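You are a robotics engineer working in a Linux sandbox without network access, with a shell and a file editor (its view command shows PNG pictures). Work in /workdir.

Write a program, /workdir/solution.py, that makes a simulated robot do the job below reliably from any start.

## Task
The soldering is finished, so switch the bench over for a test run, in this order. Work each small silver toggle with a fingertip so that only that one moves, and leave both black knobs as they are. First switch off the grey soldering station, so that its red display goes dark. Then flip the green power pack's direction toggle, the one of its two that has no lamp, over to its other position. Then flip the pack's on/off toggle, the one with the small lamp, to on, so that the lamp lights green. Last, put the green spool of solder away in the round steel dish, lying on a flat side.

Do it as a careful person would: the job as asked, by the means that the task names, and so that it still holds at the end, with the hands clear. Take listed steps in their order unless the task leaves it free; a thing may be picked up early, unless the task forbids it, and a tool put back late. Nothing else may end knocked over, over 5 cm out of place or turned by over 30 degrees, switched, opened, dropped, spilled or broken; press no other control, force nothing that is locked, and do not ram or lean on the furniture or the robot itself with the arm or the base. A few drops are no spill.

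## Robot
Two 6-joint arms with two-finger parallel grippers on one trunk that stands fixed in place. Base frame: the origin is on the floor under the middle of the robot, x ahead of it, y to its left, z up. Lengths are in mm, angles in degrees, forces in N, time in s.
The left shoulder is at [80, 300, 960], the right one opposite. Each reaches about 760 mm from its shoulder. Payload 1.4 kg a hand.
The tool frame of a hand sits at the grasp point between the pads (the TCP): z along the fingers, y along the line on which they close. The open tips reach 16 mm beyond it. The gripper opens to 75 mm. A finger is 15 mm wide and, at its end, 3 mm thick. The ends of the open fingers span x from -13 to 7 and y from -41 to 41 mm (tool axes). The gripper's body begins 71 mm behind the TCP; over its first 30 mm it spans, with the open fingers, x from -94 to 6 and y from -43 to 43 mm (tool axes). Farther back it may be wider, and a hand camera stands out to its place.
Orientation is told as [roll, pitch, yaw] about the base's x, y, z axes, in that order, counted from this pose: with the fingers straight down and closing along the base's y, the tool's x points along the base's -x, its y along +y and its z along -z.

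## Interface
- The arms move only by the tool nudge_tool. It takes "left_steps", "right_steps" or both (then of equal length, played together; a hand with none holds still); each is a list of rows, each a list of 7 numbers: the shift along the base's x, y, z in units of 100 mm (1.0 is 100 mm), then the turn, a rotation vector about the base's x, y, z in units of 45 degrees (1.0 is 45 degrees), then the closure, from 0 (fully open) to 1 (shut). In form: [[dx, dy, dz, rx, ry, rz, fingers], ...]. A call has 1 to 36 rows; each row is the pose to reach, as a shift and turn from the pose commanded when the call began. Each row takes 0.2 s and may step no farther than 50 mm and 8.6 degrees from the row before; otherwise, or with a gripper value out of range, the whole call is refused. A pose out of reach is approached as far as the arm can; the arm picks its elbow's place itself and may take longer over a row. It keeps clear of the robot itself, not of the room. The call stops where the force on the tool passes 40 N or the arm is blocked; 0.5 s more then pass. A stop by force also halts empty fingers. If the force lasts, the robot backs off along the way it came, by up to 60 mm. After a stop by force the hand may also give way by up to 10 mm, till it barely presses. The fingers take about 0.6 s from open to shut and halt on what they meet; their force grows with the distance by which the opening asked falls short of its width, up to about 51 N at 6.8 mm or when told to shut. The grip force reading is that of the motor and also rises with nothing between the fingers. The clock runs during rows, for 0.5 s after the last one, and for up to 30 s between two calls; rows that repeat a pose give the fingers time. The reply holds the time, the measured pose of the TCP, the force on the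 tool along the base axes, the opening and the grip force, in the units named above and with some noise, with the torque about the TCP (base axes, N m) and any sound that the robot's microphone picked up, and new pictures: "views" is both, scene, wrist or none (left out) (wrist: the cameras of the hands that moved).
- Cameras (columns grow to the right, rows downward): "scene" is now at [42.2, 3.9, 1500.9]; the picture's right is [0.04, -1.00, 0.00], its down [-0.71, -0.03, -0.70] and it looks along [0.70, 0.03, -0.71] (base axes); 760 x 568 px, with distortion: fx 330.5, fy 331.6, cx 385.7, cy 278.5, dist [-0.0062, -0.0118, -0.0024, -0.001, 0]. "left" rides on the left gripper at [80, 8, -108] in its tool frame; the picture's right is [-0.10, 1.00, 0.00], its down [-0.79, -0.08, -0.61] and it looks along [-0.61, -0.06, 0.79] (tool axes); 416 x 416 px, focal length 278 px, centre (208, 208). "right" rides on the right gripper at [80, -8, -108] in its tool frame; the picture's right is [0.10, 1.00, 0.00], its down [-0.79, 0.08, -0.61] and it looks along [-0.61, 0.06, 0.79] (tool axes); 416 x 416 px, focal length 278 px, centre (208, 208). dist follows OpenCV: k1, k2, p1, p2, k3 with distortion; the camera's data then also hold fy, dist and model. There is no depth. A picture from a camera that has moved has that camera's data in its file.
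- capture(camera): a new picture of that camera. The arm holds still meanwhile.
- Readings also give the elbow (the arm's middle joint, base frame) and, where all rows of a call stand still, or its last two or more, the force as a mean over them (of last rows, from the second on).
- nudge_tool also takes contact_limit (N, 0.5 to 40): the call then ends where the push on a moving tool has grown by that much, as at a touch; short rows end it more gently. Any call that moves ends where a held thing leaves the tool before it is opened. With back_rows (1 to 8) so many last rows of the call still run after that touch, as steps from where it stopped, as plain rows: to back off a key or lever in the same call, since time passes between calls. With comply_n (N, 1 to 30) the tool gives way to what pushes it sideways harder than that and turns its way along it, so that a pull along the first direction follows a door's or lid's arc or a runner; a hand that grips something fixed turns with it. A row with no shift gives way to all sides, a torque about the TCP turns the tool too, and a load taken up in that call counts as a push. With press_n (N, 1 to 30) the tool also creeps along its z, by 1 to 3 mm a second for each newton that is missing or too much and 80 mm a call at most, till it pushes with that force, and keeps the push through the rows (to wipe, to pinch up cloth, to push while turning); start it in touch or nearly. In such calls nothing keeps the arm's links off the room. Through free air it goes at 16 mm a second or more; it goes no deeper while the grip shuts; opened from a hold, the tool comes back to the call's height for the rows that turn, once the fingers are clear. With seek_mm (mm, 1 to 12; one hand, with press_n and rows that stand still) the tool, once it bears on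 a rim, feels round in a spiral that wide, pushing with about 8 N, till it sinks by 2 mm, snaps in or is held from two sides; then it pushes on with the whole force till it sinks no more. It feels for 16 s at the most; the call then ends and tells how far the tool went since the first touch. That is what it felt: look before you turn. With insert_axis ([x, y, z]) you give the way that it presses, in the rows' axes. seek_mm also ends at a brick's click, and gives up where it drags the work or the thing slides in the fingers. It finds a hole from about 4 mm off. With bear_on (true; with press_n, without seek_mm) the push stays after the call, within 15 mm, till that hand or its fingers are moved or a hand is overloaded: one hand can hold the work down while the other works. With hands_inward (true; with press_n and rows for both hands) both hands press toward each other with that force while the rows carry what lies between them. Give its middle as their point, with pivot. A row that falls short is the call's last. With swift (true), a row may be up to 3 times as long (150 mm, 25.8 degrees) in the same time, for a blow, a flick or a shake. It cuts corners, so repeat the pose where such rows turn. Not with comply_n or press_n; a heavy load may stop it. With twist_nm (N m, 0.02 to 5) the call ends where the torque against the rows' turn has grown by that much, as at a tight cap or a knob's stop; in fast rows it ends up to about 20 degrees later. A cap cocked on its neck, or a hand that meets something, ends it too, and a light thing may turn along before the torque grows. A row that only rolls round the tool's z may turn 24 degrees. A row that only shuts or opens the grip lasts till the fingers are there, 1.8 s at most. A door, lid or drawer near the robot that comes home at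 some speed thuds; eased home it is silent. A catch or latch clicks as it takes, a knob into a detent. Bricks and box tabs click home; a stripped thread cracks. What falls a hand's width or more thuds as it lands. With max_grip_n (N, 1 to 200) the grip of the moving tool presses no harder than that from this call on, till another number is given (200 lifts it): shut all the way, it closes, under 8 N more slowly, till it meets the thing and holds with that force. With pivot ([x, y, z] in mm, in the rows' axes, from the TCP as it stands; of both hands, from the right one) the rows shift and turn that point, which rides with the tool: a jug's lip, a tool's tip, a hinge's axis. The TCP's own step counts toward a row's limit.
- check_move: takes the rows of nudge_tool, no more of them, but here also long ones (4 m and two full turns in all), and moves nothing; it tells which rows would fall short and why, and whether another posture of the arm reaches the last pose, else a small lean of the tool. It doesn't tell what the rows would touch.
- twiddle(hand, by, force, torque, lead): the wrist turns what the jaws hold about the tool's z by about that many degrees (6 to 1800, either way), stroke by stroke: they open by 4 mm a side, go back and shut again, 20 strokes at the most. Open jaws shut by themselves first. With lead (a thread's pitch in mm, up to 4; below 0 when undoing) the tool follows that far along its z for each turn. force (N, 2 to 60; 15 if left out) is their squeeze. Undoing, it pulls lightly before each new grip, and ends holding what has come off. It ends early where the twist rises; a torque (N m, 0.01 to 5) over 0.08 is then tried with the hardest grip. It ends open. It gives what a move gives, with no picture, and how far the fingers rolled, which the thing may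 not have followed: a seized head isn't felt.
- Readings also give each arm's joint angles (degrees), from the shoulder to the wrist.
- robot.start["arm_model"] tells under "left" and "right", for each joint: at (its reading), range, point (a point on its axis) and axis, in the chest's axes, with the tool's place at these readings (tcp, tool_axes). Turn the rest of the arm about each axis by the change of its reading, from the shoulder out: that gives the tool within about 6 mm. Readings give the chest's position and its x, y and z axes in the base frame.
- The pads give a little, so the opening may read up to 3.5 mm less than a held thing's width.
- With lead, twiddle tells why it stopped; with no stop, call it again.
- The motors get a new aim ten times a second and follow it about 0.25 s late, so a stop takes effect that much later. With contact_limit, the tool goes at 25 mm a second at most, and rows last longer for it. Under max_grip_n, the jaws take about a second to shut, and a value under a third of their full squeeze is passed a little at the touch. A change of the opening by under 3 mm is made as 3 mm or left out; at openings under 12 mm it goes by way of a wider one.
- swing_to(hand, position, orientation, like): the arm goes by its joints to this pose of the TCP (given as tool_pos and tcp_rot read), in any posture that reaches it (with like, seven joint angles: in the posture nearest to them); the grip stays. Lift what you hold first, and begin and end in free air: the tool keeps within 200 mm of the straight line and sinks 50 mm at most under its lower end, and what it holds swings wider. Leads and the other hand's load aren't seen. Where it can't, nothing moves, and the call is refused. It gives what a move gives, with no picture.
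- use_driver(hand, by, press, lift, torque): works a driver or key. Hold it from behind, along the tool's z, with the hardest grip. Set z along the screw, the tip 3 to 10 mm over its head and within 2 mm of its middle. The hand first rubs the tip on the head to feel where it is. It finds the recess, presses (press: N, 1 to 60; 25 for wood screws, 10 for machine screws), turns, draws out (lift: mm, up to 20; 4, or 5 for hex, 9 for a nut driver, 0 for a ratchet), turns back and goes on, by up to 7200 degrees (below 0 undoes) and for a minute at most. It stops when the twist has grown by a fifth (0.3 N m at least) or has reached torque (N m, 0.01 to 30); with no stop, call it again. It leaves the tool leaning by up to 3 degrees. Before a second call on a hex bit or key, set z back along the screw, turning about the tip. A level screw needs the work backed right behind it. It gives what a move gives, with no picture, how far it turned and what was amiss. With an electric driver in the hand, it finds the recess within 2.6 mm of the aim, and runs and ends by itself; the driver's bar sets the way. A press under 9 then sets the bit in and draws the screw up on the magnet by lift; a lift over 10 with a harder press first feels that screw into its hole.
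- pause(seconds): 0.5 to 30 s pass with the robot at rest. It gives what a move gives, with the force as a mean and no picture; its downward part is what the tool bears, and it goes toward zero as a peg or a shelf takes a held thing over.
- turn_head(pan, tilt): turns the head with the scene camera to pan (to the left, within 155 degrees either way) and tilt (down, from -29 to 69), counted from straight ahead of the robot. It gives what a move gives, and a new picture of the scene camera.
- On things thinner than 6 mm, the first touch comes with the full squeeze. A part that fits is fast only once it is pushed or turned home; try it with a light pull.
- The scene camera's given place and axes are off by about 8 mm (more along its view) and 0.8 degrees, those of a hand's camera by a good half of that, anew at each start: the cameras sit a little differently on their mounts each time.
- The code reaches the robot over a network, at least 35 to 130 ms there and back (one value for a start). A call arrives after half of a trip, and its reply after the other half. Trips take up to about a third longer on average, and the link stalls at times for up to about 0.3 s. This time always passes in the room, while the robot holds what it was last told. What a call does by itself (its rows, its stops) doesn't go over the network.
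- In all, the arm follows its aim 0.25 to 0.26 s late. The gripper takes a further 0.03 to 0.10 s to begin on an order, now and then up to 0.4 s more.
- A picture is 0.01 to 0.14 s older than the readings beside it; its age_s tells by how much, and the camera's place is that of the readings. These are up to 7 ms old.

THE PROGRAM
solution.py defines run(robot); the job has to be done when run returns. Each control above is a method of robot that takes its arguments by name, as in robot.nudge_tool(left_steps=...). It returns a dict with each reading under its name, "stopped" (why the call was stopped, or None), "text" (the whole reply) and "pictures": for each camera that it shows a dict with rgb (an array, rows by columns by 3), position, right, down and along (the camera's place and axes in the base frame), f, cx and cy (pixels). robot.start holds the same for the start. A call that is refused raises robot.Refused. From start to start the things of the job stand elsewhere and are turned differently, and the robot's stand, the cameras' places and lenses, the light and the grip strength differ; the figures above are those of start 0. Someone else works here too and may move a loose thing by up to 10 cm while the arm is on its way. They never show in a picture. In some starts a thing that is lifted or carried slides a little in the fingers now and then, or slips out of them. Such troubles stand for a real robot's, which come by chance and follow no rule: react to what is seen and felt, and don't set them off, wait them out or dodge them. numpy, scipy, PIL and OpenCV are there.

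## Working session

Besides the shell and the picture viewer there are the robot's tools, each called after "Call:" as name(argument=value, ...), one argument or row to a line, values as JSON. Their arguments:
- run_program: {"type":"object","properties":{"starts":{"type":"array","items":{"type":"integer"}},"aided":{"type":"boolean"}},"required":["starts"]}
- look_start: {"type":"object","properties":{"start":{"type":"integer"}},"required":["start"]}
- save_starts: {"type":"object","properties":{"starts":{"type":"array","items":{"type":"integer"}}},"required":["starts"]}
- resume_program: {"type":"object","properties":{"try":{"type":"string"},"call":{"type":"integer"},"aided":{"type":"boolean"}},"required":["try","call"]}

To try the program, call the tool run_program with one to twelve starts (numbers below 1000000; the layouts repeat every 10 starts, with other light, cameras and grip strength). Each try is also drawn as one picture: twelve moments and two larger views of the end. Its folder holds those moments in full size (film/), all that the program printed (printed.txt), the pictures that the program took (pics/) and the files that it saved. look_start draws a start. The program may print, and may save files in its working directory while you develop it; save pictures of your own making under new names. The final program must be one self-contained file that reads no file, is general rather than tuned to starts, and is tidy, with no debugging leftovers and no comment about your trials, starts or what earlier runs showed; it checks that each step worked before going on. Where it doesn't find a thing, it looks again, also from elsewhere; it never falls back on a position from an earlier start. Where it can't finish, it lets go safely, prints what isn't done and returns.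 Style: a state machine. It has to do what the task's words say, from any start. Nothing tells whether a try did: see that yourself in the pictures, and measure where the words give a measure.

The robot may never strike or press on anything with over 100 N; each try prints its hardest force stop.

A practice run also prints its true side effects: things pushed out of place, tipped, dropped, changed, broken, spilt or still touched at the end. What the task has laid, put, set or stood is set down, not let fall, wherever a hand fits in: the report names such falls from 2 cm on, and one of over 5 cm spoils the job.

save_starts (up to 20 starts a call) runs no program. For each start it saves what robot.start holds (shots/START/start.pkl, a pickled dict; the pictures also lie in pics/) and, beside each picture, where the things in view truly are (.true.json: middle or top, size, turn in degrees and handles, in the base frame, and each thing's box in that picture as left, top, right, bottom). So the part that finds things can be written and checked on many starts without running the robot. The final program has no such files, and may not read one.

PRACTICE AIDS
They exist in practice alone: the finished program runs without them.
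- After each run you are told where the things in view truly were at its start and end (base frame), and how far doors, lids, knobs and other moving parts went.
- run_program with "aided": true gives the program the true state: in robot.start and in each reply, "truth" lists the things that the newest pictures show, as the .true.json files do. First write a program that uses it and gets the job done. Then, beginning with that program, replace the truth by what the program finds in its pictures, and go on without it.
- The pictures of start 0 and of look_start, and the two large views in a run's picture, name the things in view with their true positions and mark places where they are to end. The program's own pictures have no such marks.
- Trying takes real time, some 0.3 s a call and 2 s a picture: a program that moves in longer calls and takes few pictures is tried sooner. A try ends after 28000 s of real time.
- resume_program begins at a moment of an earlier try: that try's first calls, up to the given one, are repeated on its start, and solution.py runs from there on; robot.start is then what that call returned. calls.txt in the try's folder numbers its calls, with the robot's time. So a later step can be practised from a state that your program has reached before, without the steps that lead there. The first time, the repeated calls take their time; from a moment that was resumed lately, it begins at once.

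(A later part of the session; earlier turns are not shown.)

View /workdir/runs/041_start1/film.png

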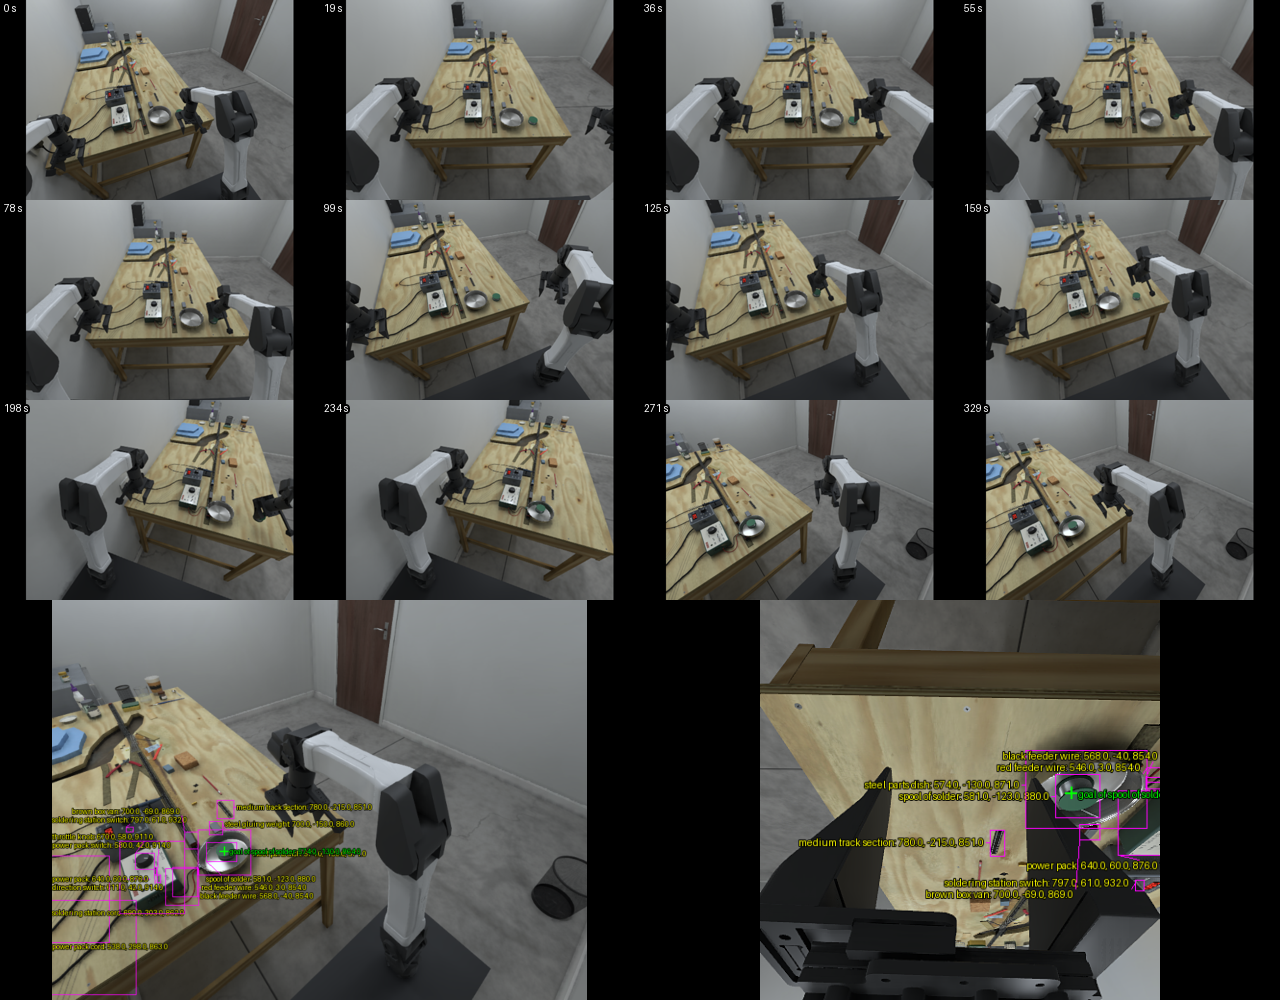

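```bash
cd /workdir && cat dev/strip.py; ls runs/041_start1; python3 dev/strip.py 300 6 041_start1:right:38:150; sed -n 40,125p runs/041_start1/calls.txt | cut -c1-150
```

```text
import sys,glob,cv2,numpy as np,os
# usage: strip.py size cols run:cam:slice ...
size,cols=int(sys.argv[1]),int(sys.argv[2]); ims=[]
for a in sys.argv[3:]:
    r,c,*sl=a.split(':')
    fs=sorted(glob.glob('runs/%s/pics/*_%s.png'%(r,c)))[slice(*[int(x) if x else None for x in sl])]
    for f in fs:
        im=cv2.imread(f)
        im=im[::-1,::-1] if 'scene' not in os.path.basename(f) else im[:,96:664]
        im=cv2.resize(np.ascontiguousarray(im),(size,size),interpolation=cv2.INTER_AREA)
        cv2.putText(im,r.split('start')[-1]+' '+os.path.basename(f)[:3],(5,20),0,0.6,(0,0,255),2); ims.append(im)
while len(ims)%cols: ims.append(np.zeros_like(ims[0]))
cv2.imwrite('dev/v.png',np.vstack([np.hstack(ims[i:i+cols]) for i in range(0,len(ims),cols)]))
calls.txt
debug.txt
film
film.png
log.pkl
pics
printed.txt
solution.py
40 68.7 s pause
41 68.8 s capture
42 70.0 s pause
43 72.7 s nudge_tool
44 75.5 s nudge_tool
45 78.4 s nudge_tool
46 79.5 s nudge_tool
47 80.5 s nudge_tool
48 81.6 s nudge_tool
49 82.9 s nudge_tool
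50 84.5 s nudge_tool
51 86.5 s nudge_tool
52 90.8 s nudge_tool
53 94.0 s nudge_tool
54 97.2 s nudge_tool
55 98.6 s turn_head
56 102.8 s nudge_tool
57 104.0 s pause
58 104.1 s capture
59 107.3 s nudge_tool
60 108.5 s pause
61 108.6 s capture
62 111.1 s nudge_tool
63 112.2 s pause
64 112.3 s capture
65 115.4 s nudge_tool
66 117.4 s nudge_tool
67 118.5 s pause
68 118.7 s capture
69 120.3 s nudge_tool
70 121.5 s pause
71 121.6 s capture
72 124.7 s nudge_tool
73 126.7 s nudge_tool
74 129.4 s nudge_tool
75 130.6 s pause
76 130.7 s capture
77 133.6 s nudge_tool
78 134.7 s pause
79 134.8 s capture
80 136.1 s pause
81 138.2 s nudge_tool
82 140.2 s nudge_tool
83 142.6 s nudge_tool
84 145.5 s nudge_tool
85 148.6 s nudge_tool
86 149.6 s nudge_tool
87 150.6 s nudge_tool
88 151.9 s nudge_tool
89 153.5 s nudge_tool
90 155.6 s nudge_tool
91 159.4 s nudge_tool
92 162.7 s nudge_tool
93 165.9 s nudge_tool
94 167.6 s turn_head
95 171.5 s nudge_tool
96 172.6 s pause
97 172.8 s capture
98 176.0 s nudge_tool
99 177.1 s pause
100 177.2 s capture
101 179.4 s nudge_tool
102 180.6 s pause
103 180.9 s capture
104 183.8 s nudge_tool
105 186.1 s nudge_tool
106 187.2 s pause
107 187.3 s capture
108 189.4 s nudge_tool
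109 191.2 s nudge_tool
110 192.3 s pause
111 192.5 s capture
112 195.5 s nudge_tool
113 197.6 s nudge_tool
114 200.4 s nudge_tool
115 201.6 s pause
116 201.7 s capture
117 204.6 s nudge_tool
118 205.7 s pause
119 205.8 s capture
120 208.2 s nudge_tool
121 209.3 s pause
122 209.5 s capture
123 212.4 s nudge_tool
124 213.4 s nudge_tool
125 214.5 s nudge_toolTraceback (most recent call last):
  File "/workdir/dev/strip.py", line 13, in <module>
    cv2.imwrite('dev/v.png',np.vstack([np.hstack(ims[i:i+cols]) for i in range(0,len(ims),cols)]))
                            ~~~~~~~~~^^^^^^^^^^^^^^^^^^^^^^^^^^^^^^^^^^^^^^^^^^^^^^^^^^^^^^^^^^^^
    return _nx.concatenate(arrs, 0, dtype=dtype, casting=casting)
           ~~~~~~~~~~~~~~~^^^^^^^^^^^^^^^^^^^^^^^^^^^^^^^^^^^^^^^
ValueError: need at least one array to concatenate
```

View /workdir/dev/v.png

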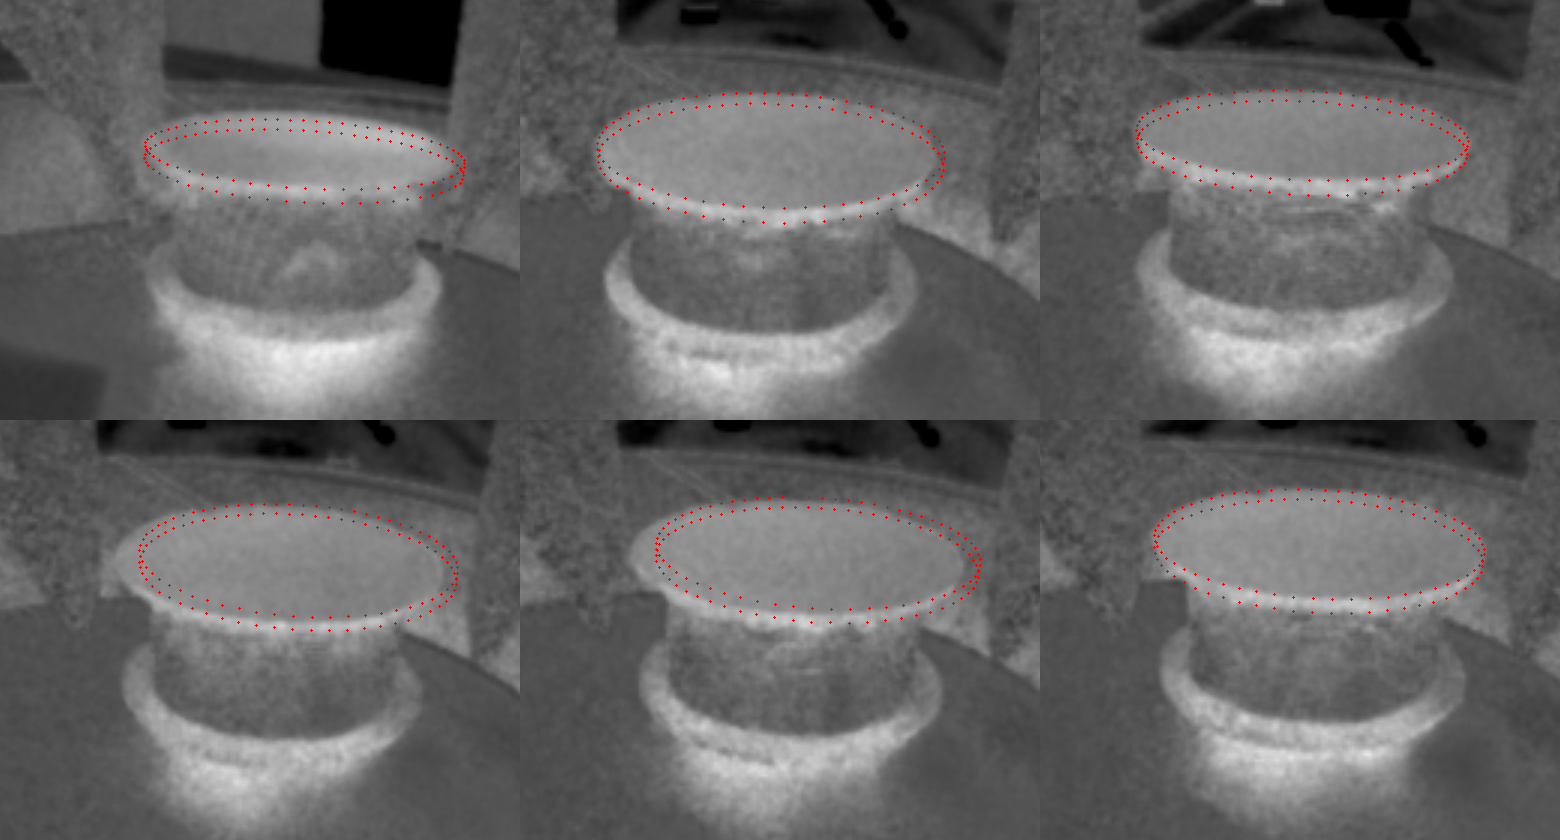

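```bash
cd /workdir && python3 dev/strip.py 260 6 041_start1:right:3:33; cut -c1-160 runs/041_start1/debug.txt | sed -n 1,140p
```

```text
STATE survey_panels 0.0
  scene power pack (array([616.5,  49.2, 910.5]), array([0., 0., 0.]))
  scene soldering station (array([803.7,  70. , 928.5]), array([0., 0., 0.]))
STATE survey_spool 1.3
STATE withdraw 1.3
  pic 1 dish (array([ 558.2, -181.3,  894.7]), array([-0.3,  0.1, -0. ]))
  spots [array([ 544.1, -316.6,  878.7]), array([544.8,  71.7, 878.7]), array([1969.3, -152.5,  878.7])]
STATE approach_spool 19.9
  mount [  79.5   -8.7 -103. ]
  pic 5 spool (array([ 559.1, -312.9,  871.2]), array([-2.8, -0.5,  0.9]))
  tail 36.83940927066669
  pic 5 dish (array([ 561.4, -175.7,  883.7]), array([-2.5, -0.4,  0.9]))
STATE hover_over_spool 36.0
  choose (array([ 554.7, -313.7,  869. ]), array([63.8, 83.8, 52.4,  3.6])) at [ 468.2 -312.   969. ]
  pic 6 spool (array([ 561.3, -316.2,  872.1]), array([-3. , -0. ,  2.9]))
  tail 35.841183972153615
  pic 6 dish (array([ 559.4, -181.7,  885.9]), array([-3. , -0.1,  2.9]))
  choose (array([ 557. , -317.1,  869.8]), array([62.3, 87.4, 54.5,  5.4])) at [ 560.7 -316.2  927.7]
STATE grip_spool 40.5
  pic 7 track [-2.1  2.1  5.1] 74.9
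  grip 0 49.8
  pic 8 track [-4.1  0.4  0.7] 49.8
STATE carry_spool 57.4
  choose (array([ 551.4, -184.7,  881.4]), array([64. , 68.9, 48. , 10.2])) at [ 557.7 -315.2  926.2]
  pic 9 track [-3.4  0.4 -0.2] 49.8
  choose (array([ 552.3, -184.4,  880.9]), array([63.9, 68.7, 48.1, 10.3])) at [ 568.3 -251.7  925.5]
  pic 10 track [-1.1 -0.6 -3. ] 49.8
  pic 10 dish (array([ 572.4, -174.8,  891.6]), array([-2.7, -0.5,  2.7]))
  choose (array([ 568.4, -175.8,  879.3]), array([62.7, 57.5, 47.5, 11. ])) at [ 582.  -185.   924.1]
  pic 11 track [-0.5 -0.8 -3.7] 49.8
  pic 11 dish (array([ 573. , -175.4,  891.9]), array([-2.7, -0.5,  2.7]))
  choose (array([ 569.8, -175.9,  878.9]), array([62.7, 56.8, 47.5, 11. ])) at [ 596.4 -176.6  924.9]
Setback in set_down: practice: put it back
STATE recover 68.7
  push {'up': -6} [ 555.5 -316.7  859.6] [-10.2, 0.5, -2.0] 
  push {'up': -10} [ 554.1 -316.2  852. ] [-6.4, 0.1, -1.0] 
  push {'up': -10} [ 554.8 -315.7  850.2] [-9.1, 0.3, 2.2] 
  push {'up': 12} [ 555.5 -315.9  851.1] [-3.8, 0.4, -2.2] 
  grip 66.0 65.7
STATE survey_spool 84.5
STATE withdraw 84.5
  pic 12 dish (array([ 555.2, -177.5,  890.8]), array([-0.1,  0.1, -0. ]))
  spots [array([ 542.5, -313.7,  874.8]), array([543. ,  80.2, 874.8]), array([1947.5, -145.5,  874.8])]
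STATE approach_spool 98.6
  pic 13 spool (array([ 560.3, -312.7,  871.7]), array([-2.5, -0. ,  0.9]))
  tail 39.74357385967784
  pic 13 dish (array([ 562.9, -173.3,  883. ]), array([-2.5,  0.1,  0.9]))
STATE hover_over_spool 104.0
  choose (array([ 555.7, -312.7,  869.6]), array([65.8, 73.2, 48.2, -6.1])) at [ 474.6 -281.7  963.5]
  pic 14 spool (array([ 561.8, -318.3,  872. ]), array([-3.2,  0.3,  3. ]))
  tail 36.87900992551968
  pic 14 dish (array([ 559.1, -181.8,  886.3]), array([-3.2,  0.3,  3. ]))
  choose (array([ 557.3, -318.9,  869.8]), array([64.4, 78.3, 50.8, -0.7])) at [ 561.9 -312.2  930.3]
  pic 15 spool (array([ 561.8, -317.4,  871.5]), array([-3. , -0. ,  3.5]))
  tail 36.46026932326343
  pic 15 dish (array([ 557.2, -182.6,  886.3]), array([-3. , -0. ,  3.5]))
  choose (array([ 557.3, -318. ,  869.4]), array([64.1, 80. , 51.5,  0.3])) at [ 565.7 -319.8  916.6]
STATE grip_spool 112.2
  pic 16 track [0.8 4.3 1.2] 74.9
  grip 0 49.8
  pic 17 track [1.7 0.2 0.4] 49.8
STATE carry_spool 126.7
  choose (array([ 554.2, -183.8,  883.6]), array([64.4, 63.8, 46.3, 10.3])) at [ 561.7 -319.1  924.5]
  pic 18 track None 50.2
  choose (array([ 554.2, -183.8,  883.6]), array([64.4, 63.8, 46.3, 10.3])) at [ 573.9 -264.6  929.4]
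  pic 19 track None 50.2
  pic 19 dish None
Setback in carry_spool: the hand's camera does not find the dish
STATE recover 134.7
  push {'up': -6} [ 564.2 -319.8  871. ] [-2.9, 0.7, 2.5] 
  push {'up': -10} [ 564.4 -319.1  870.1] [-6.0, 0.7, 5.2] 
  push {'up': 12} [ 564.8 -320.   871.3] [6.3, -0.2, 4.1] 
  grip 66.0 66.1
STATE survey_spool 153.5
STATE withdraw 153.5
  pic 20 dish (array([ 559.5, -133.3,  905.5]), array([-0.5,  0.2,  0. ]))
  spots [array([ 550.2, -317.3,  889.5]), array([543.1,  71.2, 889.5])]
STATE approach_spool 167.6
  pic 21 spool (array([ 566.5, -315.5,  870.5]), array([-2.5, -1.1,  1.6]))
  tail 34.53419417552296
  pic 21 dish None
STATE hover_over_spool 172.6
  choose (array([ 562.8, -318.2,  868.5]), array([66.4, 59.7, 41.8, 28.6])) at [ 479.1 -346.3  978.2]
  pic 22 spool (array([ 569.9, -318.3,  871.6]), array([-2.8, -0.7,  2.1]))
  tail 33.104629525692474
  pic 22 dish None
  choose (array([ 566.2, -321. ,  869.6]), array([66.8, 54.5, 40.1, 28.7])) at [ 570.  -319.4  930.9]
  pic 23 spool (array([ 569.3, -317.8,  871.5]), array([-2.6, -0.6,  2.9]))
  tail 32.88819152304979
  pic 23 dish None
  choose (array([ 565.6, -320.5,  869.5]), array([66.8, 54.2, 39.7, 30. ])) at [ 572.  -320.4  916.2]
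STATE grip_spool 180.6
  pic 24 track [-0.1  3.3  3.3] 74.9
  grip 0 49.8
  pic 25 track [-0.9  0.4  0.2] 49.8
STATE carry_spool 197.6
  choose (array([ 554.7, -135.9,  882.2]), array([66. , 44.8, 40.6, 16.1])) at [ 571.9 -320.4  925. ]
  pic 26 track [ 0.2  0.4 -1.3] 49.8
  choose (array([ 556.1, -135.3,  881.2]), array([66.1, 43.3, 40.3, 16.1])) at [ 577.4 -229.   928.2]
  pic 27 track [ 0.7  0.2 -1.8] 49.8
  pic 27 dish (array([ 577.2, -129.5,  892. ]), array([-2.1, -1.2,  3.4]))
  choose (array([ 574.4, -131.1,  881. ]), array([65.3, 29.1, 37.4, 16.3])) at [ 583.4 -136.5  926.1]
  pic 28 track [ 1.   0.1 -2.3] 49.8
  pic 28 dish (array([ 578.1, -130.9,  891.9]), array([-2.2, -1.1,  3.4]))
  choose (array([ 575.7, -132.2,  880.6]), array([65.5, 27.7, 36.8, 15.9])) at [ 602.5 -130.5  927. ]
STATE set_down 209.3
  push {'up': -6} [ 600.6 -132.2  868.4] [-10.1, -2.5, -2.2] 
  push {'up': -10} [ 601.2 -132.   867.6] [1.6, 0.5, 4.7] 
  push {'up': 12} [ 600.6 -131.8  868.3] [-8.6, -2.7, -2.1] 
  grip 66.0 65.7
Setback in set_down: practice: off centre [25.9 -1.8  0. ]
STATE recover 220.2
STATE survey_spool 221.3
STATE withdraw 221.3
  pic 29 dish (array([ 557.7, -137.2,  901.3]), array([-0.4,  0.5, -0. ]))
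  spots [array([540.3,  70.9, 885.3]), array([ 591.2, -141.6,  885.3]), array([1955. , -157.8,  885.3])]
STATE approach_spool 234.9
  pic 30 spool (array([ 596.3, -129.5,  890.3]), array([-1.1, -2.4,  3. ]))
  tail 133.70029158849943
  pic 30 dish (array([ 575.4, -127.6,  889.9]), array([-1.7, -1.5,  2.9]))
STATE hover_over_spool 241.1
  choose (array([ 592. , -129.6,  887.7]), array([59.6, 29.9, 41.6, -1.2])) at [ 518.1 -165.6  978.1]
  pic 31 spool (array([ 603. , -133.1,  888.4]), array([-2.1, -3.1,  2.9]))
  tail 22.94666498398167
  pic 31 dish (array([ 574.1, -132.9,  891.8]), array([-2.4, -2.8,  2.8]))
  choose (array([ 598.9, -133.2,  885.7]), array([56.8, 35.1, 46.2, -3.2])) at [ 596.7 -129.   948. ]
  pic 32 spool (array([ 602.4, -133.2,  888.7]), array([-2.1, -2.5,  2.6]))
  tail 22.659784388900093
  pic 32 dish (array([ 573.1, -133.5,  892. ]), array([-2.3, -2.5,  2.6]))
  choose (array([ 598.1, -133.2,  886. ]), array([57.3, 33.3, 45. , -3.5])) at [ 603.  -130.   930.4]
STATE grip_spool 249.0
  pic 33 track None 65.7
Setback in grip_spool: the spool is not between the fingers
STATE recover 255.5
STATE survey_spool 256.8
STATE withdraw 256.8
  pic 34 dish (array([ 552.6, -129.6,  893.1]), array([-0.1,  0.3,  0. ]))
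  spots [array([ 587. , -133.4,  877.1]), array([537.5,  80. , 877.1])]
STATE approach_spool 271.5
  pic 35 spool (array([ 599.6, -128.8,  889.1]), array([-1.4, -2.6,  0.3]))
```

View /workdir/dev/v.png

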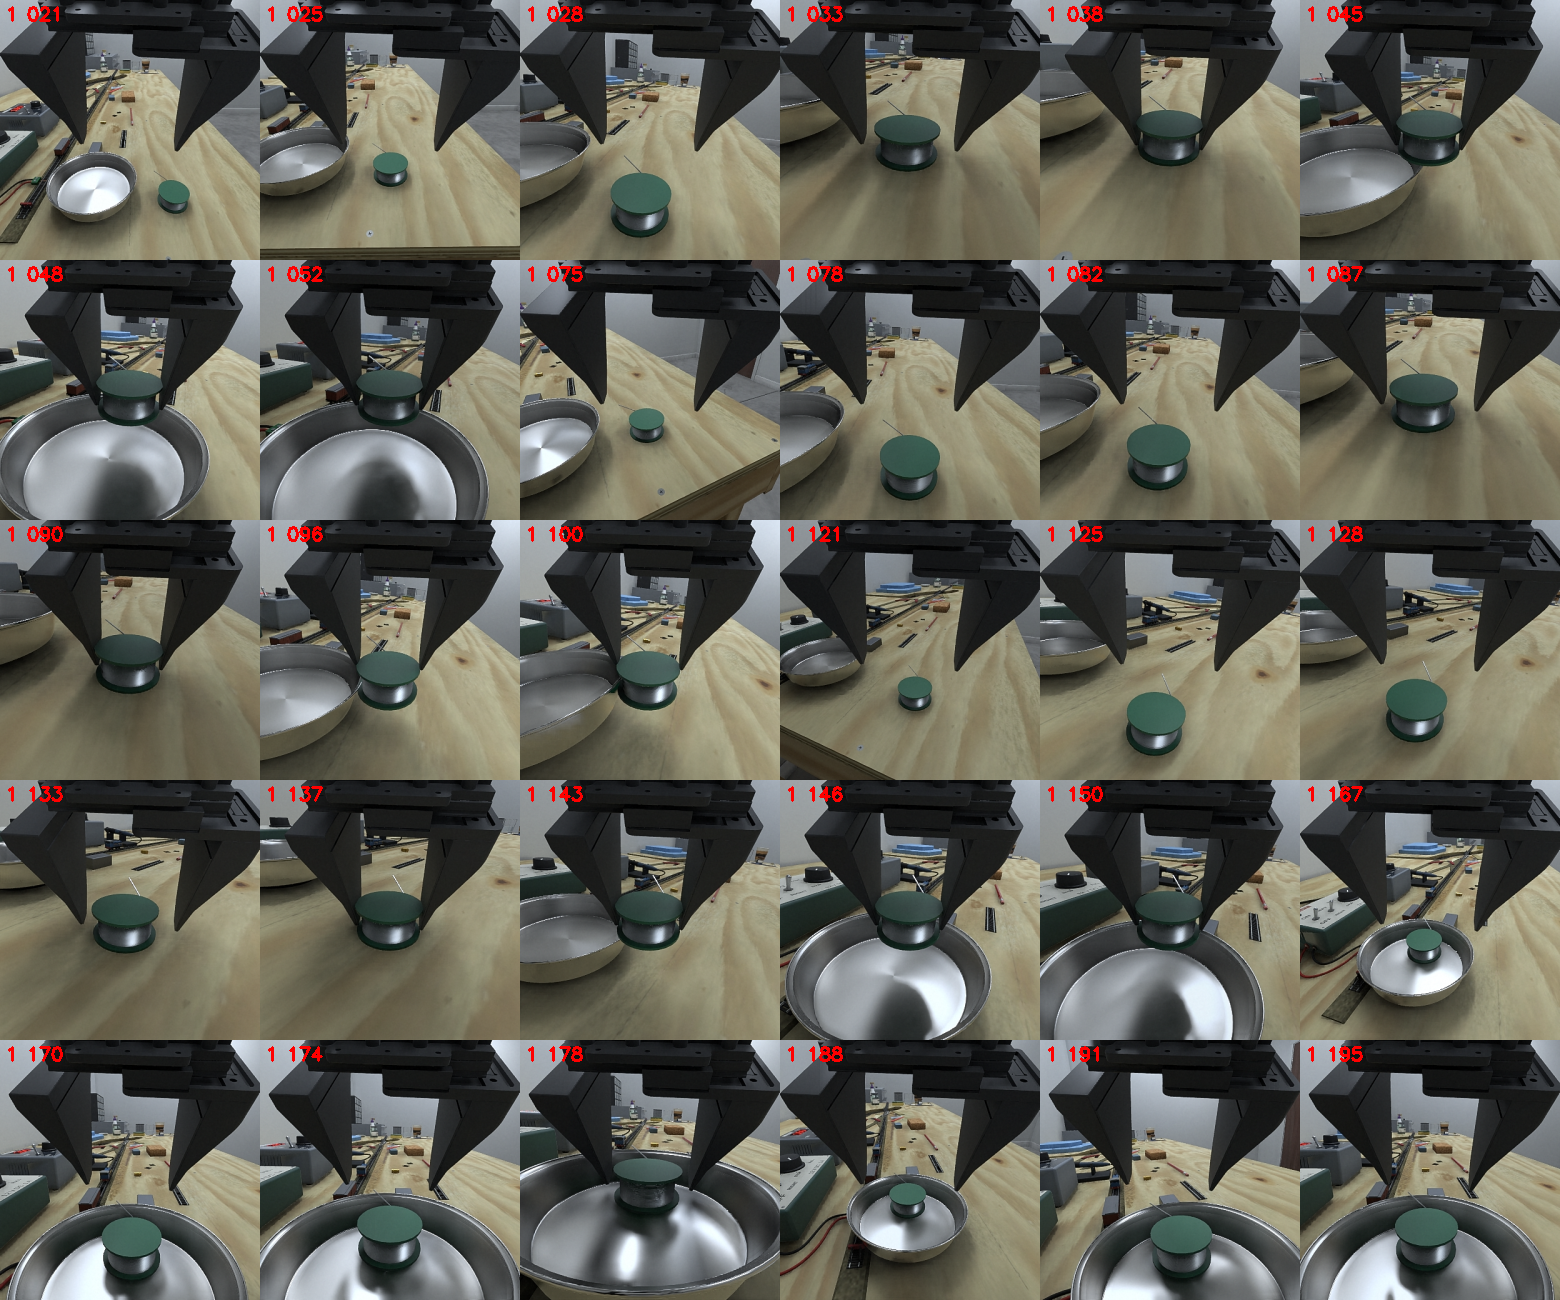

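```bash
cd /workdir && cat dev/logwrap.py | head -80; cat dev/t_carry.py; cat dev/t_track3.py; cat dev/base.py
```

```text
import pickle as _pickle
np.set_printoptions(precision=1, suppress=True, linewidth=200)
LOG = []
_print, _lines, _run = print, [], run


class _Logged:
    def __init__(self, robot):
        self._robot, self.start, self.Refused = robot, robot.start, robot.Refused
        LOG.append(("start", {}, robot.start))

    def __getattr__(self, name):
        def call(**kw):
            reply = getattr(self._robot, name)(**kw)
            LOG.append((name, kw, reply))
            if reply.get("stopped"):
                print("! stopped", reply["stopped"][:90])
            return reply
        return call


def now():
    return [x[2] for x in LOG if 'time_s' in x[2]][-1]['time_s']


def note(*a):
    LOG.append(("note", {}, {"note": a}))


def print(*a):
    line = " ".join(str(x) for x in a)
    _lines.append(line)
    if line.startswith(("Setback", "Not done", "!")):
        _print(line)


def _npic():
    return sum(len(r.get("pictures", {})) for n, _, r in LOG[1:]) - 1


def _show(p):
    return None if p is None else (p.p, turn_between(np.eye(3), p.R))


def _after(owner, name, tell):
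    get, put = (owner.get, owner.__setitem__) if isinstance(owner, dict) else (lambda n: getattr(owner, n), lambda n, v: setattr(owner, n, v))
    inner = get(name)

    def outer(*a, **k):
        result = inner(*a, **k)
        try:
            tell(result, *a, **k)
        except Exception as e:
            print("  (log error)", name, repr(e))
        return result
    outer.__name__ = name
    put(name, outer)


def _state(name):
    inner = getattr(Job, name)

    def outer(self):
        global JOB
        JOB = self
        print("STATE", name, now())
        return inner(self)
    outer.__name__ = name
    setattr(Job, name, outer)


for _n in ("survey_panels inspect_panel hover_over_toggle lower_finger flip_toggle survey_spool approach_spool hover_over_spool "
           "draw_spool_nearer tip_spool_over grip_spool carry_spool set_down inspect_dish recover give_up withdraw").split():
    if hasattr(Job, _n):
        _state(_n)
_G = globals()
_after(_G, "spot_panel", lambda r, v, p, *a: print("  scene", p.name, _show(r)))
_after(_G, "find_panel", lambda r, v, p, g, t: (r and note("pose", p.name, r.p, r.R), print("  pic", _npic(), "pose", _show(r), r and track_panel(v, p, r, 2)[0] if _G.get("DEEP") else "")))
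import glob,sys,pickle,re,numpy as np
sys.path.insert(0,'.')
import solution as S
from scipy.spatial.transform import Rotation as Ro
np.set_printoptions(precision=0,suppress=True,linewidth=220)
def tool(r): return S.Pose(np.array(r['right_tool_pos'],float),Ro.from_euler('xyz',r['right_tcp_rot'],degrees=True).as_matrix()@S.FINGERS_DOWN)
for d in sorted(sum([glob.glob('runs/'+a) for a in sys.argv[1:]],[])):
    log=pickle.load(open(d+'/log.pkl','rb')); txt=open(d+'/debug.txt').read()
    st=[(l.split()[1],float(l.split()[2])) for l in txt.split('\n') if l.startswith('STATE')]
    i=max(k for k,s in enumerate(st) if s[0]=='set_down')
    g=max(k for k,s in enumerate(st[:i]) if s[0]=='grip_spool')
    tg,ts,te=st[g][1],st[i][1],st[i+1][1]
    rows=[(r['time_s'],tool(r).out(S.GRIP),r['right_grip_width']) for n,k,r in log if n=='nudge_tool' and tg<r['time_s']<=te]
    held=[(t,p) for t,p,w in rows if w<55]
    zg=held[0][1][2]; zr=min(p[2] for t,p in held if t>ts)
    dish=[float(m) for m in re.findall(r'dish \(array\(\[ *[-\d.]+ *, *[-\d.]+ *, *([-\d.]+) *\]',txt[txt.rfind('STATE carry_spool'):txt.rfind('STATE set_down')])]
    print(d[5:].ljust(13),'rest-grasp-14 %5.1f'%(zr-zg-14),'| rest - cam %s'%np.round(zr-(np.array(dish)-2),0),'| fall',np.array([p[2]-zr for t,p in held[1:] if t<=ts]),'| xy to go',np.array([np.linalg.norm((p-held[-1][1])[:2]) for t,p in held[1:] if t<=ts]))
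import sys; sys.path.insert(0,'dev')
from t_track import *
D=dataset(sys.argv[1:]); t0=time.process_time(); bad=0; ds=[]
for run,k,v,P,guess,old,tool in D:
    pose=find_panel(v,P,guess,2.0); tg=(*P.toggles['power'],15)
    if pose is None: print(run,k,'FAIL','(old too)' if old is None else ''); bad+=1; continue
    n=track_panel(v,P,pose,2.0)[0]
    if old is None: print(run,k,'now found',pose.p,n); continue
    d=pose.out(tg)-old.out(tg); ds.append(np.linalg.norm(d))
    if ds[-1]>1.0: print(run,k,P.name[:5],d,n,track_panel(v,P,old,2.0)[0])
print(sys.argv[1:],len(D),'failed',bad,'median diff %.2f'%np.median(ds),'cpu %.2f s'%((time.process_time()-t0)/len(D)))
import numpy as np, pickle
from scipy.spatial.transform import Rotation as Rot
R0=np.diag([-1.,1,-1])
np.set_printoptions(precision=1,suppress=True,linewidth=200)
def orient(head,dip,roll):
    h,d=np.radians([head,dip])
    return (Rot.from_euler('z',h)*Rot.from_euler('y',-(np.pi/2-d))).as_matrix()@R0@Rot.from_euler('z',roll,degrees=True).as_matrix()
LOG=[]
class Hand:
    def __init__(s,robot,name):
        s.r=robot; s.n=name; s.read(robot.start); s.cp=s.p.copy(); s.cR=s.R.copy(); s.g=0.
    def read(s,r):
        s.last=r
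        s.p=np.array(r[s.n+'_tool_pos']); s.R=Rot.from_euler('xyz',r[s.n+'_tcp_rot'],degrees=True).as_matrix()@R0
    def go(s,p=None,R=None,g=None,step=30,hold=1,tag='',**kw):
        p=s.cp if p is None else np.array(p,float); R=s.cR if R is None else R
        if g is not None: s.g=g
        d=p-s.cp; w=Rot.from_matrix(R@s.cR.T).as_rotvec(degrees=True)
        n=int(max(1,np.ceil(np.linalg.norm(d)/step),np.ceil(np.linalg.norm(w)/7)))
        rows=[list(np.r_[d*k/n/100,w*k/n/45,s.g]) for k in list(range(1,n+1))+[n]*hold]
        r=s.r.nudge_tool(**{s.n+'_steps':rows},**kw)
        s.cp=p;s.cR=R; s.read(r)
        print(tag,'t',r['time_s'],'cmd',p,'err',s.p-p,Rot.from_matrix(s.R@R.T).as_rotvec(degrees=True),'F',r[s.n+'_wrist_force'],'q',r[s.n+'_joint angles'],'w',r[s.n+'_grip_width'],r['stopped'])
        LOG.append((tag,r))
        return r
def save():
    pickle.dump(LOG,open('log.pkl','wb'))
```

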